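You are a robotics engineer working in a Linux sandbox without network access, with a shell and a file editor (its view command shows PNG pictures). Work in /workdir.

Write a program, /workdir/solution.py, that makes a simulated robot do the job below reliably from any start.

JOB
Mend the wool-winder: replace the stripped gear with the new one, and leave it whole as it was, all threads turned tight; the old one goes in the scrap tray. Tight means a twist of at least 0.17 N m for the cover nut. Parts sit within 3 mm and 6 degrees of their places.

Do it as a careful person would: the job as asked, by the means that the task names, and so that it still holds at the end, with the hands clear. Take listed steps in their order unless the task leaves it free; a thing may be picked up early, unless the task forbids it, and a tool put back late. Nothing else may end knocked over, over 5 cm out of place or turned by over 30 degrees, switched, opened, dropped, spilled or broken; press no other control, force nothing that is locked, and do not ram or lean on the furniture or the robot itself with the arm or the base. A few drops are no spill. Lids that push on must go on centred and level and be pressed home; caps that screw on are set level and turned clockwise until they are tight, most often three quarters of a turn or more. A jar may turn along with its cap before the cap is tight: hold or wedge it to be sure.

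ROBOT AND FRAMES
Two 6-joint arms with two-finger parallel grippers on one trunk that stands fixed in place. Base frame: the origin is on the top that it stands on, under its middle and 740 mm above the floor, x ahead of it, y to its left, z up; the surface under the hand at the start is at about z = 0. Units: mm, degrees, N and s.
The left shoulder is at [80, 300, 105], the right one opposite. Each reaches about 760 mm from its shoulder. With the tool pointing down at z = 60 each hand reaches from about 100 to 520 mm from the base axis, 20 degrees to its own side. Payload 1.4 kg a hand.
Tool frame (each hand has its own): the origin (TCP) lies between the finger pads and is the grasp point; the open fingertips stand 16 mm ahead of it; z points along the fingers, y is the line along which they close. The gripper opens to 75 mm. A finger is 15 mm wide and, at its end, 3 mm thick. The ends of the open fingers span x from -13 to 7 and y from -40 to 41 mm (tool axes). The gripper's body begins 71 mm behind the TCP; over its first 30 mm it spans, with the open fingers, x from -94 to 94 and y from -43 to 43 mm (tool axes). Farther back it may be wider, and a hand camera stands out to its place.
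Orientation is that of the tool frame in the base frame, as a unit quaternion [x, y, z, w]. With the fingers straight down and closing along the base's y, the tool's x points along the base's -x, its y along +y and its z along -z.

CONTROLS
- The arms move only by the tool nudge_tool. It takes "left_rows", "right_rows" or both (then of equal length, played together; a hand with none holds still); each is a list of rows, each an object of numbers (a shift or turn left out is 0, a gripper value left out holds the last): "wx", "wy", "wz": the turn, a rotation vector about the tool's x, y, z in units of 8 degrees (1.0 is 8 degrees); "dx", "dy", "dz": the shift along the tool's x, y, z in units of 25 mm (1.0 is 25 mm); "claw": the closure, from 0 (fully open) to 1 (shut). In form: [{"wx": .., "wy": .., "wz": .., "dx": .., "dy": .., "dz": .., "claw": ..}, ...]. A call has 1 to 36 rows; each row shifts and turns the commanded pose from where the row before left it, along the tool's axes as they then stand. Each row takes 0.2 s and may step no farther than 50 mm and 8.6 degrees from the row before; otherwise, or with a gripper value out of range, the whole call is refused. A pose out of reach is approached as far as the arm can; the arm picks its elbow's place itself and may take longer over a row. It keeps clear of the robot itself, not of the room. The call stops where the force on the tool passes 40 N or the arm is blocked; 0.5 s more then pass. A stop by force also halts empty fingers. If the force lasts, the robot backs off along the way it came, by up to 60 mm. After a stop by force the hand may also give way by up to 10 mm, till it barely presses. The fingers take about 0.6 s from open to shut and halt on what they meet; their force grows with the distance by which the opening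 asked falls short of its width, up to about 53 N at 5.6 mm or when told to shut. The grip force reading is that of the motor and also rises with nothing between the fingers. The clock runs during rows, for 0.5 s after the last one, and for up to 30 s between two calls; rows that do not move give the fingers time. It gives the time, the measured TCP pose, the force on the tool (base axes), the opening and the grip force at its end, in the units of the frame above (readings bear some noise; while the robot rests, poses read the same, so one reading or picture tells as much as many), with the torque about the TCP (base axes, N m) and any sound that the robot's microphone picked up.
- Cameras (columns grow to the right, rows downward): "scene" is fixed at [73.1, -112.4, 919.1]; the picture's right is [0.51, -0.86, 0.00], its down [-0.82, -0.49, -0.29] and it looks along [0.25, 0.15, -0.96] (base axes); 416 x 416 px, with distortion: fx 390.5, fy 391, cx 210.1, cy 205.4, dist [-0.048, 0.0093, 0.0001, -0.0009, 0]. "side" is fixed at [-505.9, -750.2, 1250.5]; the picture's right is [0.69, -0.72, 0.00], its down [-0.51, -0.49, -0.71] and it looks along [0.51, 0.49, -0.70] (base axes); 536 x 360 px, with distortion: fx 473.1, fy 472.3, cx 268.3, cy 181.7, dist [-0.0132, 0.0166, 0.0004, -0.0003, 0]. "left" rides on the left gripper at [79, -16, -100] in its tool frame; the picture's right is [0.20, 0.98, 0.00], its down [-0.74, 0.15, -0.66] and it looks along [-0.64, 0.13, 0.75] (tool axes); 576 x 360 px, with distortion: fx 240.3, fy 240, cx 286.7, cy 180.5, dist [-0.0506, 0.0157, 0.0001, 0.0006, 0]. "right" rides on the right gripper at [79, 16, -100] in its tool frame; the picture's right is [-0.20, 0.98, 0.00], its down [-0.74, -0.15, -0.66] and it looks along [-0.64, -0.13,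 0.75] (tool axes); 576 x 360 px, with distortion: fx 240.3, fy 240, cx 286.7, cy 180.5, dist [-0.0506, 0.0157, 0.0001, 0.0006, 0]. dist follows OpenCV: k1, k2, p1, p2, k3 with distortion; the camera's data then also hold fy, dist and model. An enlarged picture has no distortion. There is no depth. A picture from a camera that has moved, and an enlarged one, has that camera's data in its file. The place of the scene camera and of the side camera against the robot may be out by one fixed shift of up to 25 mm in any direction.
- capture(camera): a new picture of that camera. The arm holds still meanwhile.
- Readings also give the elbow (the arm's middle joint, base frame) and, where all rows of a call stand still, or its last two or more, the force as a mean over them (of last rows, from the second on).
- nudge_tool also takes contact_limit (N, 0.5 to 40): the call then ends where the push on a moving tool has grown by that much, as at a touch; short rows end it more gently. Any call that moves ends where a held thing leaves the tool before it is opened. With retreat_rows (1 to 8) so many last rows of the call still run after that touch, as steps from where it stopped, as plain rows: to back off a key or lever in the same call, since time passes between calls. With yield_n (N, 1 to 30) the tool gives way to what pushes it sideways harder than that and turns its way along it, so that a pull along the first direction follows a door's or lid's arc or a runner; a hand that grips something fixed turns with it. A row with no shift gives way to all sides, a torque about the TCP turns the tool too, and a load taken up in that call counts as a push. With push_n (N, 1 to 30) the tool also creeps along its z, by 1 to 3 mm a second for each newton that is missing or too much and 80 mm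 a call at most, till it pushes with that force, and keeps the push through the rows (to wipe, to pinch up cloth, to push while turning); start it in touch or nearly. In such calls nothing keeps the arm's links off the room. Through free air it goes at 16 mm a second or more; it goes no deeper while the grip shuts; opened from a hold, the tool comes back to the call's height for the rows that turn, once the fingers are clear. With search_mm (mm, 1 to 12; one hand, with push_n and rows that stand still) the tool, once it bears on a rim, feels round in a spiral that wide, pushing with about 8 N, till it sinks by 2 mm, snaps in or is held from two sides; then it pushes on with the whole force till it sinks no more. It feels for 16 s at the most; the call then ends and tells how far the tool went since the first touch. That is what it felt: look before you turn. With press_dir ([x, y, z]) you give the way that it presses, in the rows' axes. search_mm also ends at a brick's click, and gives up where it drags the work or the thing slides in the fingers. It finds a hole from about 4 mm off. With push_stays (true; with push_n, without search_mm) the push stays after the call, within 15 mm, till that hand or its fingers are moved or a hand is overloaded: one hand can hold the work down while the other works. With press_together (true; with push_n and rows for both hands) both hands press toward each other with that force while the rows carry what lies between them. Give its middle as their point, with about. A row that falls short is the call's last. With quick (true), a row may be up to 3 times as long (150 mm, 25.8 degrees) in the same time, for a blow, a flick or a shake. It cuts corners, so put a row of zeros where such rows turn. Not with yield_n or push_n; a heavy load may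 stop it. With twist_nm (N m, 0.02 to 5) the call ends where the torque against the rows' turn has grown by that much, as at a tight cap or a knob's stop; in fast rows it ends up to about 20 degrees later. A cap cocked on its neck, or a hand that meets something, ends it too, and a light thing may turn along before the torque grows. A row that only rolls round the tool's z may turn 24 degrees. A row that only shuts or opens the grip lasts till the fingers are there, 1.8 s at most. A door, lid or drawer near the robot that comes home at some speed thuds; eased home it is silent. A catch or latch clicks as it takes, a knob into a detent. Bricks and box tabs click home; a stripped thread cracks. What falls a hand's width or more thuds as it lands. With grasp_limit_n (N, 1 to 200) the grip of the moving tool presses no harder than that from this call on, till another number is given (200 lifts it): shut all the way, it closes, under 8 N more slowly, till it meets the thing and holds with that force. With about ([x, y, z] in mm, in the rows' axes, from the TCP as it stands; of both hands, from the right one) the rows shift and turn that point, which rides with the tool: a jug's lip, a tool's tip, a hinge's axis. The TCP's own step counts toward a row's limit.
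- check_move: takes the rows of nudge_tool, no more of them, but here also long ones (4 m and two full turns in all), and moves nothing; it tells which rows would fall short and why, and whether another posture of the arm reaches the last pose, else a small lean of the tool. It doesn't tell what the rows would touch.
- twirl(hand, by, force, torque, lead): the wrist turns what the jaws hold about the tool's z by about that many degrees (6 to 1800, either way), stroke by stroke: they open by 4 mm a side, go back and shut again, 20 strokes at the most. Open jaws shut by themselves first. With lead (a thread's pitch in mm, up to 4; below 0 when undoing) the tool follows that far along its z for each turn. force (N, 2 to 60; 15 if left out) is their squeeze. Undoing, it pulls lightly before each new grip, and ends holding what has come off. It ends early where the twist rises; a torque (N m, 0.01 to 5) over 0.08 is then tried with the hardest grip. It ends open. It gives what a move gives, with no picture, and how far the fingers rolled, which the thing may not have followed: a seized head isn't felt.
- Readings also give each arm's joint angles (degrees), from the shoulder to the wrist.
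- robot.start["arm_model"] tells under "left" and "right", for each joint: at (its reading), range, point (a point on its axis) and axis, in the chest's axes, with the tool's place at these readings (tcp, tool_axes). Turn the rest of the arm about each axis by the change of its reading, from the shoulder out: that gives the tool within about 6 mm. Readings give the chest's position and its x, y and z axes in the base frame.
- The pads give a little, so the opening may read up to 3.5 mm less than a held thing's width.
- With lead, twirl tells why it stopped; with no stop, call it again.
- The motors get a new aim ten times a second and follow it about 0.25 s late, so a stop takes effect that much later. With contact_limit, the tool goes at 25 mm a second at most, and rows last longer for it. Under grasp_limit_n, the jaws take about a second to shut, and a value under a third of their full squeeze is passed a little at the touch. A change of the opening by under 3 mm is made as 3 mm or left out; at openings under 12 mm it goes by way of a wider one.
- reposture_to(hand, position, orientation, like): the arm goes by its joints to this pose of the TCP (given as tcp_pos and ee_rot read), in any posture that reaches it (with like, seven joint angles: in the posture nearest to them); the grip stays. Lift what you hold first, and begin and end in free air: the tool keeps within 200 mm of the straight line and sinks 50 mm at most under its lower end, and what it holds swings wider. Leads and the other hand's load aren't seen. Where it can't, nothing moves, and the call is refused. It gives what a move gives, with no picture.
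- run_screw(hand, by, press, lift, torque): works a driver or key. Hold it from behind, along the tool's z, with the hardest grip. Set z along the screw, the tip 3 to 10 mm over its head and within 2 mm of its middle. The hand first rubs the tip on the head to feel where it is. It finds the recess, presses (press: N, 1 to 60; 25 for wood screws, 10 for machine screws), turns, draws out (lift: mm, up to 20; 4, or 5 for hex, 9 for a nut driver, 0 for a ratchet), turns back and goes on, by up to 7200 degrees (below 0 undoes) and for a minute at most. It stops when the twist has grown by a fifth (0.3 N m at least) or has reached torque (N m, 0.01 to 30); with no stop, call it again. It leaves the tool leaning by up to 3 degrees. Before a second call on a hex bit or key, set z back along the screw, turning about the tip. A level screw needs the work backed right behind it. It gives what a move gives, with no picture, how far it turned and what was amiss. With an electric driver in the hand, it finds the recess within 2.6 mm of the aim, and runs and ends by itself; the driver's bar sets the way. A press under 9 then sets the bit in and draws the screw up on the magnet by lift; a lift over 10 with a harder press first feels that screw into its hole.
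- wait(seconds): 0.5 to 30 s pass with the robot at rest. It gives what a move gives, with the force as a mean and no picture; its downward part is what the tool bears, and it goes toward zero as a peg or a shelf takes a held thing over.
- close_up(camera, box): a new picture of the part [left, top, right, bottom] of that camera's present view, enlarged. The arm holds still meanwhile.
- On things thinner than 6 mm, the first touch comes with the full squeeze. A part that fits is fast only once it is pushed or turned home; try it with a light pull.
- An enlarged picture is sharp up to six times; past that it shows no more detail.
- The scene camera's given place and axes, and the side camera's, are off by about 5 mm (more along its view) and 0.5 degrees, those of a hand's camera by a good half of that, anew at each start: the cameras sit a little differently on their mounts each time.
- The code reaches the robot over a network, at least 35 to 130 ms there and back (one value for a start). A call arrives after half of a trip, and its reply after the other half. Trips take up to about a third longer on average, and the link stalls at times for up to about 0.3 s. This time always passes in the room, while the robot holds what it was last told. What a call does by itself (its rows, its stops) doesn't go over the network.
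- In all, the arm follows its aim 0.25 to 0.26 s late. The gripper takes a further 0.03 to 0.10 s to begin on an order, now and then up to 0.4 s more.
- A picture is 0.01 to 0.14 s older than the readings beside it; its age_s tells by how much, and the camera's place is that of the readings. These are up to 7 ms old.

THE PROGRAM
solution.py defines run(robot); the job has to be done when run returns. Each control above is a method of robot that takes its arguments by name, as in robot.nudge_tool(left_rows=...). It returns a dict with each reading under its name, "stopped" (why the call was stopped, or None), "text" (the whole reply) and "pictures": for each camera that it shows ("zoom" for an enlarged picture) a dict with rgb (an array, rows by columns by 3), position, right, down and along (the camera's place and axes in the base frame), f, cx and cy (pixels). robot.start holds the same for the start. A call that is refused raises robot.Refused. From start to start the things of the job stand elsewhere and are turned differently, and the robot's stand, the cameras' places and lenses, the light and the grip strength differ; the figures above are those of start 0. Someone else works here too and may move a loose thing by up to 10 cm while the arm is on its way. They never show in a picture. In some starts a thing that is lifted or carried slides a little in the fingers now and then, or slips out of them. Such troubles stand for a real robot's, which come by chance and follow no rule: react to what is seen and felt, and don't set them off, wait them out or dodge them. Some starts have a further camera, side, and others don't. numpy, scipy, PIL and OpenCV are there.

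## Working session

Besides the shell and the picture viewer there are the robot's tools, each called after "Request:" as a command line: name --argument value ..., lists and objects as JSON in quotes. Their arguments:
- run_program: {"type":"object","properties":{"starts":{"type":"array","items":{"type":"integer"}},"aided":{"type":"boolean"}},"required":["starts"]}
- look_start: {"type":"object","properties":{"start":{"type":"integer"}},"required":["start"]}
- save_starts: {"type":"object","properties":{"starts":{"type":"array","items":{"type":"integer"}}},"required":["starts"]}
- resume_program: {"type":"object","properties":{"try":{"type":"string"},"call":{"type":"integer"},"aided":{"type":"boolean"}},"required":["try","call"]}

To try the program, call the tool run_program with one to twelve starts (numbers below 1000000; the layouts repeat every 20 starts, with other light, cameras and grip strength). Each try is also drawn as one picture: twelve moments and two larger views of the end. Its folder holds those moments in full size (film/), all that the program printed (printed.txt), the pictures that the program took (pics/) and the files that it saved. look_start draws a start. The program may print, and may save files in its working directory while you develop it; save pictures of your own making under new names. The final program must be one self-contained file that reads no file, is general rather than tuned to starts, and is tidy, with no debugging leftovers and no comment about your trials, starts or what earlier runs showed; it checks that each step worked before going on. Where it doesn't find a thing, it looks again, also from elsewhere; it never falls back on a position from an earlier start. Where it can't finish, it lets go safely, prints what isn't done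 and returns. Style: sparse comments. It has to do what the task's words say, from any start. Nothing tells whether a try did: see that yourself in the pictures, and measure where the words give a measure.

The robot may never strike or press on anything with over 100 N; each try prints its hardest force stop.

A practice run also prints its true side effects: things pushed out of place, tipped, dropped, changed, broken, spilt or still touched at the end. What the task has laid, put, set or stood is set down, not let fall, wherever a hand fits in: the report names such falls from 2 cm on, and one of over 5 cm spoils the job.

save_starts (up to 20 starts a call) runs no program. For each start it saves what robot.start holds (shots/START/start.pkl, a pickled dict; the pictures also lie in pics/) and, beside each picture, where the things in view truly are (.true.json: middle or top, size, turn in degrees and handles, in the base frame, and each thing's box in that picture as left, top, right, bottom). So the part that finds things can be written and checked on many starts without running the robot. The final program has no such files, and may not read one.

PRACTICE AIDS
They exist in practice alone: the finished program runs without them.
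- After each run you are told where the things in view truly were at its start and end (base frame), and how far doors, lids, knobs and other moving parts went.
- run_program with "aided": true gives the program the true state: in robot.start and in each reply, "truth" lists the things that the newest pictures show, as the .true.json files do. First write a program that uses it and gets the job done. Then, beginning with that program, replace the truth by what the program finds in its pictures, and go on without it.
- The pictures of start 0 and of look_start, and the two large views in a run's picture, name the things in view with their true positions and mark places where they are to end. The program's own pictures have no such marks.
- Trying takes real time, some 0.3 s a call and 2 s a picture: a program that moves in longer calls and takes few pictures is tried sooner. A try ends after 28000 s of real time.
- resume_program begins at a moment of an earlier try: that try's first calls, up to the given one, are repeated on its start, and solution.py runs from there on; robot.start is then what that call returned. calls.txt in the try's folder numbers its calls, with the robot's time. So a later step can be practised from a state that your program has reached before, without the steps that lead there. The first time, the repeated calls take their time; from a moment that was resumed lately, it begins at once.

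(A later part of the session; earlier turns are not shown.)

Request:
run_program --starts '[0,12,19]' --aided true

```text
start 0: the program ran to its end; ended at 701 s after 507 calls; force stops 0; side effects: none; picture: runs/009_start0/film.png
truly, at the start (base frame, mm): winder base middle [337.0, 159.0, 52.0], turned -67.0 degrees; gear cover middle [331.0, 173.0, 48.0], turned -67.0 degrees; drive gear middle [317.0, 207.0, 38.0], turned -67.0 degrees; new gear middle [222.0, -159.0, 15.0], turned -103.0 degrees; cover nut middle [296.0, 257.0, 53.0], turned -67.0 degrees; cover nut middle [367.0, 89.0, 53.0], turned -67.0 degrees; hand wheel middle [317.0, 207.0, 65.0], turned -67.0 degrees; winding cone middle [346.0, 138.0, 84.0], turned -56.0 degrees; stripped gear middle [334.0, 166.0, 29.0], turned -60.0 degrees; scrap top [373.0, -235.0, 10.0], turned -91.0 degrees; scrap tray middle [373.0, -235.0, 17.0], turned -91.0 degrees; project board middle [317.0, 61.0, 3.0], turned -91.0 degrees; winder leaflet middle [579.0, 29.0, 133.0], turned -91.0 degrees
truly, at the end (base frame, mm): winder base middle [337.0, 161.0, 52.0], turned -67.0 degrees; gear cover middle [331.0, 175.0, 49.0], turned -67.0 degrees; drive gear middle [317.0, 209.0, 38.0], turned -67.0 degrees; new gear middle [222.0, -159.0, 15.0], turned -103.0 degrees; spindle gear middle [346.0, 140.0, 38.0], turned -56.0 degrees; cover nut middle [413.0, 257.0, 15.0], turned 54.0 degrees; cover nut middle [421.0, 197.0, 15.0], turned -60.0 degrees; hand wheel middle [379.0, 344.0, 25.0], turned -67.0 degrees; winding cone middle [235.0, 361.0, 44.0], turned -56.0 degrees; stripped gear middle [334.0, 167.0, 29.0], turned -59.0 degrees; scrap top [373.0, -235.0, 10.0],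 turned -91.0 degrees; project board middle [317.0, 61.0, 3.0], turned -91.0 degrees; winder leaflet middle [579.0, 29.0, 133.0], turned -91.0 degrees; scrap tray middle [373.0, -235.0, 17.0], turned -91.0 degrees

start 12: the program ran to its end; ended at 624 s after 436 calls; force stops 0; side effects: none; picture: runs/009_start12/film.png
truly, at the start (base frame, mm): winder base middle [334.0, 187.0, 52.0], turned -90.0 degrees; gear cover middle [334.0, 202.0, 48.0], turned -90.0 degrees; drive gear middle [334.0, 239.0, 38.0], turned -90.0 degrees; new gear middle [186.0, -96.0, 15.0], turned -55.0 degrees; spindle gear middle [334.0, 164.0, 38.0], turned -78.0 degrees; cover nut middle [333.0, 293.0, 53.0], turned -90.0 degrees; cover nut middle [335.0, 111.0, 53.0], turned -90.0 degrees; hand wheel middle [334.0, 239.0, 65.0], turned -90.0 degrees; winding cone middle [334.0, 164.0, 84.0], turned -78.0 degrees; stripped gear middle [334.0, 194.0, 29.0], turned -82.0 degrees; scrap top [352.0, -218.0, 10.0], turned -89.0 degrees; scrap tray middle [352.0, -218.0, 17.0], turned -89.0 degrees; winder leaflet middle [572.0, 159.0, 133.0], turned -86.0 degrees; project board middle [285.0, 75.0, 3.0], turned -89.0 degrees
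truly, at the end (base frame, mm): winder base middle [335.0, 189.0, 52.0], turned -89.0 degrees; gear cover middle [334.0, 204.0, 49.0], turned -89.0 degrees; drive gear middle [334.0, 241.0, 38.0], turned -89.0 degrees; new gear middle [186.0, -96.0, 15.0], turned -55.0 degrees; spindle gear middle [335.0, 166.0, 38.0], turned -78.0 degrees; cover nut middle [352.0, 371.0, 15.0], turned 147.0 degrees; cover nut middle [256.0, 323.0, 15.0], turned 28.0 degrees; hand wheel middle [268.0, 383.0, 25.0], turned -89.0 degrees; winding cone middle [286.0, -36.0, 44.0], turned -79.0 degrees; stripped gear middle [335.0, 196.0, 29.0], turned -82.0 degrees; scrap top [352.0, -218.0, 10.0], turned -89.0 degrees; project board middle [285.0, 76.0, 3.0], turned -89.0 degrees; scrap tray middle [352.0, -218.0, 17.0], turned -89.0 degrees; winder leaflet middle [572.0, 159.0, 133.0], turned -86.0 degrees

start 19: the program ran to its end; ended at 665 s after 484 calls; force stops 0; side effects: none; picture: runs/009_start19/film.png
truly, at the start (base frame, mm): winder base middle [332.0, 29.0, 52.0], turned -93.0 degrees; gear cover middle [333.0, 44.0, 48.0], turned -93.0 degrees; drive gear middle [335.0, 80.0, 38.0], turned -93.0 degrees; new gear middle [320.0, -195.0, 15.0], turned -105.0 degrees; cover nut middle [338.0, 134.0, 53.0], turned -93.0 degrees; cover nut middle [327.0, -47.0, 53.0], turned -93.0 degrees; hand wheel middle [335.0, 80.0, 65.0], turned -93.0 degrees; winding cone middle [330.0, 6.0, 84.0], turned -82.0 degrees; stripped gear middle [332.0, 36.0, 29.0], turned -86.0 degrees; scrap top [173.0, 7.0, 10.0], turned 86.0 degrees; winder leaflet middle [583.0, 106.0, 133.0], turned -89.0 degrees; project board middle [316.0, 55.0, 3.0], turned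 -89.0 degrees; scrap tray middle [172.0, 7.0, 17.0], turned 86.0 degrees; project board middle [520.0, 30.0, -207.0], turned -90.0 degrees
truly, at the end (base frame, mm): winder base middle [333.0, 30.0, 52.0], turned -93.0 degrees; gear cover middle [334.0, 45.0, 49.0], turned -93.0 degrees; drive gear middle [336.0, 82.0, 38.0], turned -93.0 degrees; new gear middle [320.0, -195.0, 15.0], turned -105.0 degrees; spindle gear middle [331.0, 7.0, 38.0], turned -82.0 degrees; cover nut middle [395.0, 304.0, 15.0], turned 64.0 degrees; cover nut middle [254.0, 42.0, 15.0], turned -15.0 degrees; hand wheel middle [230.0, 140.0, 25.0], turned -93.0 degrees; winding cone middle [324.0, 343.0, 44.0], turned -82.0 degrees; stripped gear middle [333.0, 37.0, 29.0], turned -86.0 degrees; scrap top [173.0, 7.0, 10.0], turned 86.0 degrees; project board middle [316.0, 55.0, 3.0], turned -89.0 degrees; scrap tray middle [172.0, 7.0, 17.0], turned 86.0 degrees; winder leaflet middle [583.0, 106.0, 133.0], turned -89.0 degrees; project board middle [520.0, 30.0, -207.0], turned -90.0 degrees
```

```bash
cd /workdir; cat runs/009_start0/dev.txt | cut -c1-170
```

```text
tips 0.84 0.85 [  80.44  -16.4  -103.23]
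tips 0.85 0.81 [ 76.91  17.37 -94.19]
search (335.3 154.9 0.0 yaw -64.0 tilt 0.0) 0.4527964126333224
sight 0.83 1401 [ 1.25  2.48 -1.32 -1.21 -1.84 -1.35] (336.9 164.6 0.0 yaw -65.3 tilt 0.0)
sight 0.82 1423 [-0.03  1.87 -0.21  0.04 -0.17  0.14] (335.5 164.6 0.0 yaw -67.1 tilt 0.0)
sight 0.85 1082 [ 2.21  0.97  0.01  0.06 -0.3  -0.16] (334.0 164.7 0.0 yaw -66.6 tilt 0.0)
      truth winder base [337.0, 159.0, 52.0] -67.0 0 [6.0, 97.0]
== checkpoint 25 calibrated t=20
hold 0.7999999999999999 (369.5 50.4 34.3 yaw -25.9 tilt 40.0) (343.1 143.6 94.4 yaw 23.4 tilt 0.0) 0.589038610458374
hold sight 0.81 425 [ 9.91  1.12 -4.02 -1.43  0.29 -0.95] (335.7 164.7 0.0 yaw -66.4 tilt 0.0)
hold sight 0.80 402 [-0.12  0.15  0.05  0.05  0.05  0.13] (335.7 164.8 0.0 yaw -66.3 tilt 0.0)
      [38] stopped in row 7 (right hand): the force on the tool changed by as much as was asked; the commanded pose now l heard=None
hold touch [0.85 1.45 2.49] [-0.3 -0.1  0.4]
hold push [-0.3  -0.31 -1.7 ] [ 0.18  0.03 -0.21] [-0.4 -0.9  5.6] [0.02 0.   0.  ]
hold push [-0.81  0.56 -2.98] [ 0.91  0.19 -0.01] [ 0.6 -2.9 10.6] [0.02 0.01 0.03]
hold push [-1.    0.76 -4.4 ] [ 0.78  0.52 -0.19] [-3.  -6.6 16.9] [0.07 0.03 0.07]
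sight 0.84 1739 [ 0.12  0.26  0.02 -0.1  -0.27  0.11] (334.6 165.4 0.0 yaw -66.2 tilt 0.0)
at grasp [ 0.1   0.24  0.67  0.21 -0.24 -0.27] [ 1.9 -1.1 -0.3]
gripped [ 0.09 -0.21  0.08  0.21 -0.24 -0.13] [-0.53  0.07  0.43] 30.0
  pull 4 [-0.4   0.2   1.18] [-0.31 -0.19  0.01] [ 2.6 -0.5  0.4] [-2.2, -5.9, 15.5] 30.0
  pull 8 [-0.5  -0.1   1.47] [-0.2  -0.16  0.01] [-1.   1.  -5.6] [-2.5, -4.1, 14.5] 30.0
  pull 12 [-0.21 -0.11  1.97] [-0.2  -0.16  0.  ] [-1.9 -0.2 -7.9] [-2.3, -5.3, 14.2] 30.0
  pull 16 [-0.2   0.08  2.26] [-0.29 -0.3   0.14] [ 0.3 -0.2 -6. ] [-1.0, -5.0, 14.8] 30.0
  pull 20 [-0.12  0.39  2.47] [-0.31 -0.18  0.15] [ -1.   -0.2 -10.5] [-1.5, -4.9, 14.2] 30.0
      [57]  heard=pop
  pull 24 [-0.73 -1.47  7.83] [-1.05 -0.58  0.04] [ 2.1 -1.  -0.3] [-2.3, -5.5, 14.4] 30.8
      truth winder base [337.0, 160.0, 52.0] -67.0 0 [6.0, 97.0]
      truth winding cone [346.0, 137.0, 105.0] -56.0 1 [66.0, 144.0]
released (370.2 53.5 59.2 yaw -25.4 tilt 40.2) (372.5 52.1 61.8 yaw -25.4 tilt 40.4)
park (229.8 365.8 6.0 yaw -66.3 tilt 0.0) ['(249.8 53.5 6.0 yaw -75.7 tilt 0.0)']
      [63] stopped in row 9 (left hand): the force on the tool changed by as much as was asked; the commanded pose now li heard=None
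set down [ 1.11 -0.37 -2.4  -0.39  0.05 -0.21] [1.5 0.8 0. ] 30.0
      truth winding cone [235.0, 361.0, 44.0] -56.0 0 [6.0, 82.0]
  believed (228.7 365.3 6.0 yaw -66.1 tilt 0.0)
== checkpoint 66 cone off t=81
hold 0.8599999999999999 (365.5 90.0 77.5 yaw 2.4 tilt 30.0) (313.6 213.0 63.9 yaw -66.2 tilt 0.0) 0.9553351402282715
hold sight 0.81 764 [-1.72 -0.96  2.    0.14  0.02  0.39] (335.1 166.4 0.0 yaw -65.8 tilt 0.0)
hold sight 0.79 887 [-1.77 -1.21  0.56 -0.05  0.19  0.27] (335.2 166.8 0.0 yaw -65.7 tilt 0.0)
      [80] stopped in row 5 (right hand): the force on the tool changed by as much as was asked; the commanded pose now l heard=None
hold touch [1.74 2.35 1.29] [ 0.8  0.7 -1. ]
hold push [-0.08 -0.71 -2.04] [-0.35 -0.26  0.04] [1.3 1.4 5. ] [-0.2  -0.23 -0.01]
hold push [-0.19 -0.24 -3.65] [-0.25 -0.21  0.3 ] [ 0.   0.4 11.3] [-0.26 -0.4   0.04]
hold push [ 0.24 -0.35 -5.55] [-0.1  -0.23  0.41] [-0.6 -2.4 16. ] [-0.32 -0.61 -0.06]
sight 0.87 1562 [-0.8   0.37 -0.21 -0.17 -0.03  0.05] (335.5 166.9 0.0 yaw -65.8 tilt 0.0)
at grasp [-0.13  0.2  -0.11 -0.09  0.15 -0.03] [-0.4  0.6  1.1]
gripped [-0.36  0.3   0.42 -0.19 -0.2  -0.29] [0.14 0.11 0.42] 52.8
  pull 4 [0.38 0.29 1.  ] [0.06 0.1  0.  ] [-0.5  0.4 -0.3] [-0.4, -1.5, 15.1] 52.8
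  pull 8 [ 0.5  -0.41  1.1 ] [ 0.04 -0.16  0.  ] [ 1.   0.  -1.1] [-0.8, -0.5, 15.0] 52.8
  pull 12 [ 0.39 -0.1   1.3 ] [ 0.04 -0.16  0.  ] [ 1.1 -0.2 -3.5] [-0.2, -1.2, 14.8] 52.8
  pull 16 [0.67 0.7  1.71] [ 0.03 -0.16  0.1 ] [ 0.2  0.  -6.9] [-1.2, -0.8, 15.5] 52.8
  pull 20 [0.65 0.79 1.91] [ 0.1  -0.05  0.1 ] [ -1.1   0.8 -11.1] [-1.3, -1.3, 15.1] 52.8
      [100]  heard=pop
  pull 24 [1.54 0.69 5.22] [ 0.17 -0.37  0.1 ] [ 0.7  0.1 -1.5] [-0.9, -1.2, 15.5] 52.8
      truth winder base [337.0, 160.0, 52.0] -67.0 0 [6.0, 97.0]
      truth hand wheel [318.0, 209.0, 87.0] -67.0 1 [68.0, 107.0]
released (366.9 91.9 103.5 yaw 3.2 tilt 30.1) (368.5 94.0 103.8 yaw 3.3 tilt 30.4)
park (373.6 351.9 6.0 yaw -65.7 tilt 0.0) ['(249.8 53.5 6.0 yaw -75.7 tilt 0.0)']
      [106] stopped in row 9 (left hand): the force on the tool changed by as much as was asked; the commanded pose now li heard=None
set down [ 0.2   0.1  -1.29 -0.06  0.21  0.01] [-0.4  0.6  0. ] 52.8
      truth hand wheel [379.0, 344.0, 25.0] -67.0 0 [6.0, 44.0]
  believed (373.6 352.2 6.0 yaw -65.7 tilt 0.0)
== checkpoint 110 wheel off t=134
range -128.92254126170974 111.07745873829028
sight 0.84 1207 [-0.73  1.58  0.56  0.25  0.09 -0.08] (335.4 167.5 0.0 yaw -65.9 tilt 0.0)
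at grasp [-0.26 -0.29  0.2   0.    0.13  0.08] [-0.4  0.3 -0.2]
gripped [-0.03 -0.63  0.3   0.11  0.18 -0.18] [ 0.41 -0.23  1.27] 23.6
stroke 0 turns 0.67 [-0.16  0.77 -0.61] [ 0.39 -0.04 -0.15] [0.9 0.6 0.8] [-0.07  0.    0.01] 23.6 39 s
stroke 1 turns 1.33 [0.03 0.78 0.16] [ 0.43  0.21 -0.06] [-0.8  0.8 -0.1] [-0.01 -0.37  0.  ] 23.9 44 s
stroke 2 turns 2.00 [ 0.02  0.65 -0.38] [-0.06 -0.29 -0.21] [2.2 1.5 2.1] [-0.03  0.3  -0.05] 23.6 41 s
stroke 3 turns 2.67 [-0.07  0.29 -0.89] [ 0.2   0.09 -0.47] [ 0.7 -0.8  0.7] [ 0.07 -0.08 -0.03] 23.6 47 s
   try [ 1.92 -1.16  2.31] [ 0.14  0.19 -0.6 ] [-2.  0. -7.]
      truth cover nut [296.0, 258.0, 56.0] 172.0 0 [47.0, 65.0]
      truth cover nut [367.0, 90.0, 53.0] -67.0 0 [44.0, 62.0]
stroke 4 turns 3.33 [-0.22  0.95 -0.16] [ 0.06  0.33 -1.05] [-0.8  0.3  0.8] [ 0.08 -0.25 -0.06] 23.9 43 s
   try [ 1.92 -1.16  2.32] [0.1  0.73 0.14] [-1.4 -1.  -6.2]
      truth cover nut [296.0, 258.0, 56.0] 51.0 0 [47.0, 65.0]
      truth cover nut [367.0, 90.0, 53.0] -67.0 0 [44.0, 62.0]
stroke 5 turns 4.00 [-0.09  0.54  0.05] [ 0.13 -0.   -0.47] [2.  0.  0.9] [ 0.13  0.01 -0.04] 23.6 42 s
   try [ 1.91 -1.16  2.32] [0.2  0.26 0.43] [-0.6  1.2 -4.6]
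      truth cover nut [296.0, 258.0, 57.0] -69.0 0 [48.0, 66.0]
      truth cover nut [367.0, 90.0, 53.0] -67.0 0 [44.0, 62.0]
stroke 6 turns 4.67 [ 0.21  0.35 -0.19] [ 0.26  0.18 -0.38] [ 1.4 -0.7 -2.5] [ 0.12 -0.15  0.03] 23.6 39 s
   try [ 1.91 -1.16  2.32] [0.32 0.56 0.3 ] [ 2.9 -0.7 -6.8]
      truth cover nut [296.0, 258.0, 58.0] 172.0 0 [49.0, 67.0]
      truth cover nut [367.0, 90.0, 53.0] -67.0 0 [44.0, 62.0]
stroke 7 turns 5.33 [-0.58  0.84 -0.17] [ 0.32 -0.14 -0.38] [1.  0.2 0.6] [-0.01  0.03 -0.03] 23.9 38 s
   try [ 1.9  -1.16  2.32] [-0.39  0.57  0.13] [ 0.5  0.6 -4.5]
      truth cover nut [296.0, 258.0, 58.0] 51.0 0 [49.0, 67.0]
      truth cover nut [367.0, 90.0, 53.0] -67.0 0 [44.0, 62.0]
stroke 8 turns 6.00 [ 0.01  0.32 -0.2 ] [ 0.1  -0.26 -0.31] [ 1.7 -0.3 -0.7] [ 0.07  0.03 -0.05] 23.6 40 s
   try [ 1.9  -1.16  2.32] [0.21 0.44 0.33] [-0.7 -1.2 -7.3]
      truth cover nut [296.0, 258.0, 59.0] -69.0 0 [50.0, 68.0]
      truth cover nut [367.0, 90.0, 53.0] -67.0 0 [44.0, 62.0]
stroke 9 turns 6.67 [-0.42  0.54 -0.73] [-0.03 -0.03 -0.22] [0.6 0.5 0.1] [ 0.04 -0.01 -0.03] 23.6 36 s
   try [ 1.89 -1.16  2.32] [0.3  0.05 0.76] [0.9 0.3 0.2]
      truth cover nut [296.0, 257.0, 60.0] 172.0 0 [51.0, 69.0]
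      truth cover nut [367.0, 90.0, 53.0] -67.0 0 [44.0, 62.0]
stroke 10 turns 7.33 [0.17 0.82 0.98] [-0.16 -0.22 -0.06] [ 0.2  0.8 -0.5] [ 0.02  0.01 -0.01] 23.9 31 s
   try [ 1.89 -1.16  2.32] [-0.1   0.21  1.83] [-0.5  0.6 -0.4]
      truth cover nut [296.0, 257.0, 61.0] 53.0 1 [52.0, 70.0]
      truth cover nut [367.0, 90.0, 53.0] -67.0 0 [44.0, 62.0]
      truth winder base [337.0, 160.0, 52.0] -67.0 0 [6.0, 97.0]
      truth cover nut [296.0, 256.0, 84.0] 54.0 0 [75.0, 94.0]
      truth cover nut [367.0, 90.0, 53.0] -67.0 0 [44.0, 62.0]
== checkpoint 215 nut in hand t=347
park (408.6 267.5 6.0 yaw 111.3 tilt 0.0) ['(249.8 53.5 6.0 yaw -75.7 tilt 0.0)']
      [219] stopped in row 8 (left hand): the force on the tool changed by as much as was asked; the commanded pose now li heard=None
set down [ 0.27 -0.35 -1.91 -0.06  0.17  0.04] [ 0.4 -0.3  2.1] 23.9
      truth cover nut [413.0, 257.0, 15.0] 54.0 0 [6.0, 24.0]
      truth cover nut [367.0, 90.0, 53.0] -67.0 0 [44.0, 62.0]
  believed (409.0 267.3 6.0 yaw 111.3 tilt 0.0)
== checkpoint 222 nut off t=354
range 18.60136379508718 82.60136379508718
sight 0.85 1485 [-0.64  0.07  0.46 -0.09 -0.08  0.18] (335.3 167.6 0.0 yaw -65.9 tilt 0.0)
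at grasp [ 0.25 -0.19 -0.44 -0.05  0.12  0.15] [-0.8  0.5 -0.7]
gripped [ 0.6  -0.62 -0.44 -0.01 -0.11  0.04] [-0.37  0.87 -0.04] 23.9
stroke 0 turns 0.18 [0.18 0.02 0.64] [ 0.1  -0.28 -0.39] [ 0.6 -1.7 -0.4] [-0.04 -0.23 -0.06] 23.9 12 s
stroke 1 turns 0.36 [ 0.5  -0.2   0.34] [-0.14 -0.36  0.03] [ 2.9 -2.1  1. ] [ 0.21  0.3  -0.06] 23.9 12 s
stroke 2 turns 0.53 [ 0.08 -0.7   0.45] [-0.37  0.06 -0.06] [ 3.  -1.4  3.6] [ 0.17  0.26 -0.07] 23.6 11 s
stroke 3 turns 0.71 [ 0.37  0.13 -0.29] [-0.05 -0.11 -0.39] [ 1.9 -1.2  1.6] [ 0.15  0.24 -0.07] 23.6 13 s
stroke 4 turns 0.89 [-0.18 -0.98 -0.47] [ 0.02 -0.21  0.1 ] [-2.8  1.6 -0.8] [-0.12 -0.29  0.  ] 23.6 12 s
stroke 5 turns 1.07 [0.38 0.12 0.05] [-0.13 -0.02 -0.38] [ 0.5 -1.4  1.1] [ 0.03 -0.18 -0.02] 23.9 12 s
stroke 6 turns 1.24 [ 0.39 -0.59  0.26] [-0.05 -0.11 -0.55] [ 2.9 -0.7  2.5] [ 0.19  0.26 -0.01] 23.6 12 s
stroke 7 turns 1.42 [-0.11  0.14  0.64] [ 0.36 -0.05 -0.71] [ 0.  -0.1  1.7] [-0.02 -0.25  0.01] 23.6 12 s
stroke 8 turns 1.60 [ 0.26 -0.3  -0.22] [-0.37  0.08 -0.55] [ 0.1 -0.3  2.6] [-0.05 -0.29 -0.01] 23.6 12 s
stroke 9 turns 1.78 [ 0.08 -1.01 -0.01] [-0.45 -0.01 -0.38] [-1.9  1.6 -2.2] [-0.22 -0.24 -0.05] 23.9 12 s
stroke 10 turns 1.96 [ 0.2  -0.8   1.16] [-0.05 -0.12 -0.06] [ 1.7 -1.5  4. ] [ 0.2   0.03 -0.04] 23.6 12 s
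stroke 11 turns 2.13 [0.75 0.28 0.21] [-0.56 -0.4  -0.38] [ 3.5 -1.4  2.6] [ 0.19  0.25 -0.02] 23.6 11 s
stroke 12 turns 2.31 [ 0.16 -0.32  0.34] [-0.46 -0.17 -0.22] [-0.4  0.3 -0.1] [-0.01 -0.04 -0.08] 23.6 11 s
stroke 13 turns 2.49 [0.36 0.11 0.48] [-0.22 -0.25 -0.7 ] [ 1.8 -1.6  1.4] [ 0.17  0.1  -0.03] 23.6 14 s
stroke 14 turns 2.67 [ 0.07 -0.1   0.61] [-0.31 -0.33 -0.54] [ 1.7 -0.4  2.5] [ 0.14  0.02 -0.05] 23.9 12 s
   try [ 1.18 -1.95  3.63] [ 0.16 -0.41  1.1 ] [-1.6  0.6 -4.4]
      truth cover nut [413.0, 257.0, 15.0] 54.0 0 [6.0, 24.0]
      truth cover nut [367.0, 90.0, 56.0] 170.0 0 [47.0, 65.0]
stroke 15 turns 2.84 [ 0.26 -0.39 -0.43] [ 0.04  0.13 -0.39] [ 0.3 -1.   1.2] [-0.15 -0.06 -0.06] 23.6 11 s
   try [ 1.18 -1.95  3.63] [ 0.77 -0.38  0.16] [-2.1  0.3 -9.5]
      truth cover nut [413.0, 257.0, 15.0] 54.0 0 [6.0, 24.0]
      truth cover nut [367.0, 90.0, 56.0] -127.0 0 [47.0, 65.0]
stroke 16 turns 3.02 [-0.12 -0.18  0.17] [ 0.02 -0.36 -0.54] [ 0.4 -0.2  0.3] [ 0.08  0.   -0.03] 23.6 12 s
   try [ 1.18 -1.95  3.63] [ 0.11 -0.89  0.69] [-1.1  1.5 -6.8]
      truth cover nut [413.0, 257.0, 15.0] 54.0 0 [6.0, 24.0]
      truth cover nut [367.0, 90.0, 56.0] -64.0 0 [47.0, 65.0]
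stroke 17 turns 3.20 [0.06 0.   0.6 ] [-0.13 -0.03 -0.06] [ 3.4 -1.1  1.6] [ 0.12 -0.03 -0.03] 23.6 11 s
   try [ 1.18 -1.95  3.63] [0.46 0.31 1.  ] [ 2.2 -0.6 -3.7]
      truth cover nut [413.0, 257.0, 15.0] 54.0 0 [6.0, 24.0]
      truth cover nut [367.0, 91.0, 56.0] 0.0 0 [47.0, 65.0]
stroke 18 turns 3.38 [ 0.28 -0.28 -0.06] [-0.05 -0.11 -0.55] [ 3.2 -2.5 -0.3] [ 0.11  0.3  -0.06] 23.9 11 s
   try [ 1.18 -1.95  3.63] [ 0.38 -0.39  0.44] [-0.4 -0.9 -7.4]
      truth cover nut [413.0, 257.0, 15.0] 54.0 0 [6.0, 24.0]
      truth cover nut [367.0, 91.0, 56.0] 64.0 0 [47.0, 65.0]
stroke 19 turns 3.56 [-0.03  0.21 -0.26] [-0.21 -0.11 -0.06] [ 2.8 -1.4  1.6] [ 0.17  0.15 -0.06] 23.6 10 s
   try [ 1.18 -1.95  3.63] [-0.02 -0.41  0.63] [ 1.   0.7 -4.5]
      truth cover nut [413.0, 257.0, 15.0] 54.0 0 [6.0, 24.0]
      truth cover nut [367.0, 91.0, 56.0] 127.0 0 [47.0, 66.0]
stroke 20 turns 3.73 [ 0.08  0.16 -0.65] [ 0.53  0.1  -0.47] [ 0.6 -0.6  2.9] [ 0.04 -0.21 -0.03] 23.6 10 s
   try [ 1.17 -1.95  3.63] [ 0.19 -0.05 -0.19] [-0.7 -0.4 -5.1]
      truth cover nut [413.0, 257.0, 15.0] 54.0 0 [6.0, 24.0]
      truth cover nut [367.0, 91.0, 57.0] -169.0 0 [48.0, 66.0]
stroke 21 turns 3.91 [ 0.26  0.21 -0.48] [ 0.12  0.06 -1.03] [ 0.6 -0.6  1.8] [-0.01 -0.17 -0.04] 23.6 9 s
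   try [ 1.17 -1.95  3.63] [ 0.18 -0.57  0.  ] [ 0.7 -0.3 -5.5]
      truth cover nut [413.0, 257.0, 15.0] 54.0 0 [6.0, 24.0]
      truth cover nut [367.0, 91.0, 57.0] -106.0 0 [48.0, 66.0]
stroke 22 turns 4.09 [-0.02 -0.08 -0.18] [-0.05 -0.11 -0.54] [ 3.4 -2.5  0. ] [ 0.21  0.16 -0.05] 23.9 8 s
   try [ 1.17 -1.95  3.63] [-0.21 -0.48  0.23] [ 0.9 -0.2 -7.1]
      truth cover nut [413.0, 257.0, 15.0] 54.0 0 [6.0, 24.0]
      truth cover nut [367.0, 91.0, 57.0] -41.0 0 [48.0, 66.0]
stroke 23 turns 4.27 [-0.15 -0.19 -0.35] [ 0.05  0.3  -0.55] [-1.4  2.4  0.1] [-0.24 -0.13 -0.06] 23.9 10 s
   try [ 1.17 -1.95  3.63] [ 0.25 -0.09  0.44] [ 0.9  1.3 -2.7]
      truth cover nut [413.0, 257.0, 15.0] 54.0 0 [6.0, 24.0]
      truth cover nut [367.0, 91.0, 57.0] 22.0 0 [48.0, 66.0]
stroke 24 turns 4.44 [0.03 0.53 0.3 ] [ 0.13  0.38 -0.8 ] [ 2.9 -1.5  3.1] [ 0.02  0.   -0.03] 23.6 8 s
   try [ 1.17 -1.94  3.63] [0.04 0.08 0.7 ] [-0.8  0.9 -4.5]
      truth cover nut [413.0, 257.0, 15.0] 54.0 0 [6.0, 24.0]
      truth cover nut [367.0, 91.0, 57.0] 86.0 0 [48.0, 66.0]
stroke 25 turns 4.62 [ 0.17 -0.69 -1.  ] [-0.03  0.22 -0.55] [ 0.5 -1.3  0. ] [ 0.1  -0.14 -0.07] 23.6 10 s
   try [ 1.17 -1.94  3.63] [ 0.09 -0.87 -0.35] [ 0.9 -0.7 -9.5]
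      truth cover nut [413.0, 257.0, 15.0] 54.0 0 [6.0, 24.0]
      truth cover nut [367.0, 91.0, 58.0] 150.0 0 [49.0, 67.0]
stroke 26 turns 4.80 [ 0.03  0.62 -0.66] [-0.03  0.39 -0.71] [-1.6  1.4  0.8] [-0.03 -0.5  -0.09] 23.9 8 s
   try [ 1.17 -1.94  3.63] [0.34 0.69 0.12] [ 2.5  0.  -3.6]
      truth cover nut [413.0, 257.0, 15.0] 54.0 0 [6.0, 24.0]
      truth cover nut [367.0, 91.0, 58.0] -146.0 0 [49.0, 67.0]
stroke 27 turns 4.98 [-0.23 -0.07  0.75] [ 0.2  -0.03 -0.96] [ 2.7 -1.   1.1] [ 0.02  0.   -0.06] 23.9 8 s
   try [ 1.16 -1.94  3.63] [ 0.35 -0.    1.31] [ 2.7 -1.9 -2.6]
      truth cover nut [413.0, 257.0, 15.0] 54.0 0 [6.0, 24.0]
      truth cover nut [367.0, 91.0, 58.0] -82.0 0 [49.0, 67.0]
stroke 28 turns 5.16 [0.14 0.9  0.79] [ 0.27 -0.12 -0.47] [ 2.2 -1.6  3. ] [ 0.19  0.28 -0.06] 23.6 8 s
   try [ 1.16 -1.94  3.63] [0.72 1.2  1.09] [ 1.1 -2.1 -2.3]
      truth cover nut [413.0, 257.0, 15.0] 54.0 0 [6.0, 24.0]
      truth cover nut [367.0, 91.0, 58.0] -19.0 0 [49.0, 67.0]
stroke 29 turns 5.33 [-0.04 -0.7  -0.73] [-0.2   0.23 -0.71] [ 1.2 -1.7  0.5] [ 0.03 -0.01 -0.05] 23.6 9 s
   try [ 1.16 -1.94  3.63] [ 0.53 -0.09 -0.35] [-2.3  0.6 -5.8]
      truth cover nut [413.0, 257.0, 15.0] 54.0 0 [6.0, 24.0]
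      truth cover nut [367.0, 91.0, 58.0] 44.0 0 [49.0, 67.0]
stroke 30 turns 5.51 [-0.14  0.99  0.46] [0.28 0.02 0.09] [ 2.4 -1.2  1.5] [ 0.09  0.13 -0.06] 23.6 8 s
   try [ 1.16 -1.94  3.63] [0.06 0.69 0.85] [ 1.3  0.5 -3.3]
      truth cover nut [413.0, 257.0, 15.0] 54.0 0 [6.0, 24.0]
      truth cover nut [367.0, 91.0, 58.0] 109.0 0 [49.0, 67.0]
stroke 31 turns 5.69 [0.3  1.3  1.51] [-0.21  0.07 -0.22] [ 1.2 -1.2  0.6] [ 0.05 -0.14 -0.07] 23.9 8 s
   try [ 1.16 -1.94  3.63] [0.41 0.81 1.71] [ 0.3 -0.9 -4. ]
      truth cover nut [413.0, 257.0, 15.0] 54.0 0 [6.0, 24.0]
      truth cover nut [367.0, 91.0, 59.0] 173.0 0 [50.0, 68.0]
stroke 32 turns 5.87 [ 0.17  0.   -0.24] [-0.04  0.04 -0.06] [-0.7  0.8  0.8] [-0.13 -0.32  0.  ] 23.6 8 s
   try [ 1.16 -1.94  3.63] [ 0.05 -0.31  0.31] [-0.6 -0.7 -7.9]
      truth cover nut [413.0, 257.0, 15.0] 54.0 0 [6.0, 24.0]
      truth cover nut [367.0, 91.0, 59.0] -124.0 0 [50.0, 68.0]
stroke 33 turns 6.04 [ 0.35  0.73 -0.1 ] [ 0.21  0.12 -0.46] [-1.   1.4  0. ] [-0.01 -0.08 -0.05] 23.6 8 s
   try [ 1.16 -1.94  3.63] [-0.05 -0.58  2.25] [ 0.   0.2 -0.4]
      truth cover nut [413.0, 257.0, 15.0] 54.0 0 [6.0, 24.0]
      truth cover nut [367.0, 90.0, 61.0] -61.0 0 [52.0, 70.0]
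      truth winder base [337.0, 161.0, 52.0] -67.0 0 [6.0, 97.0]
      truth cover nut [413.0, 257.0, 15.0] 54.0 0 [6.0, 24.0]
      truth cover nut [368.0, 89.0, 84.0] -61.0 1 [75.0, 94.0]
== checkpoint 500 nut in hand t=693
park (419.8 207.3 6.0 yaw 82.6 tilt 0.0) ['(249.8 53.5 6.0 yaw -75.7 tilt 0.0)']
      [504] stopped in row 8 (left hand): the force on the tool changed by as much as was asked; the commanded pose now li heard=None
set down [ 0.6   0.57 -0.2   0.26  0.2  -0.18] [-0.6  1.2  0.6] 23.6
      truth cover nut [413.0, 257.0, 15.0] 54.0 0 [6.0, 24.0]
      truth cover nut [421.0, 197.0, 15.0] -60.0 0 [6.0, 24.0]
  believed (419.2 206.7 6.0 yaw 82.8 tilt 0.0)
== checkpoint 507 nut off t=701
```

```bash
cd /workdir && ls && wc -l src/*.py exp/*.py && ls runs
```

```text
build.sh
exp
mont.py
pics
runs
shots
solution.py
src
start0
   70 src/a_head.py
  139 src/b_shapes.py
   57 src/c_model.py
  203 src/d_fit.py
   12 src/d_marks.py
  117 src/e_arm.py
  134 src/f_hand.py
  102 src/g_bench.py
  169 src/h_job.py
   67 exp/base.py
   42 exp/bundle.py
   78 exp/dbg.py
   26 exp/e1.py
   48 exp/e2.py
   38 exp/e3.py
   16 exp/e4.py
   32 exp/e5.py
   54 exp/e6.py
   47 exp/harness.py
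   45 exp/vis0.py
 1496 total
002_start0
003_start0
004_start0
005_start0
006_start0
007_start0
007_start11
007_start5
008_start0
008_start12
008_start19
009_start0
009_start12
009_start19
```

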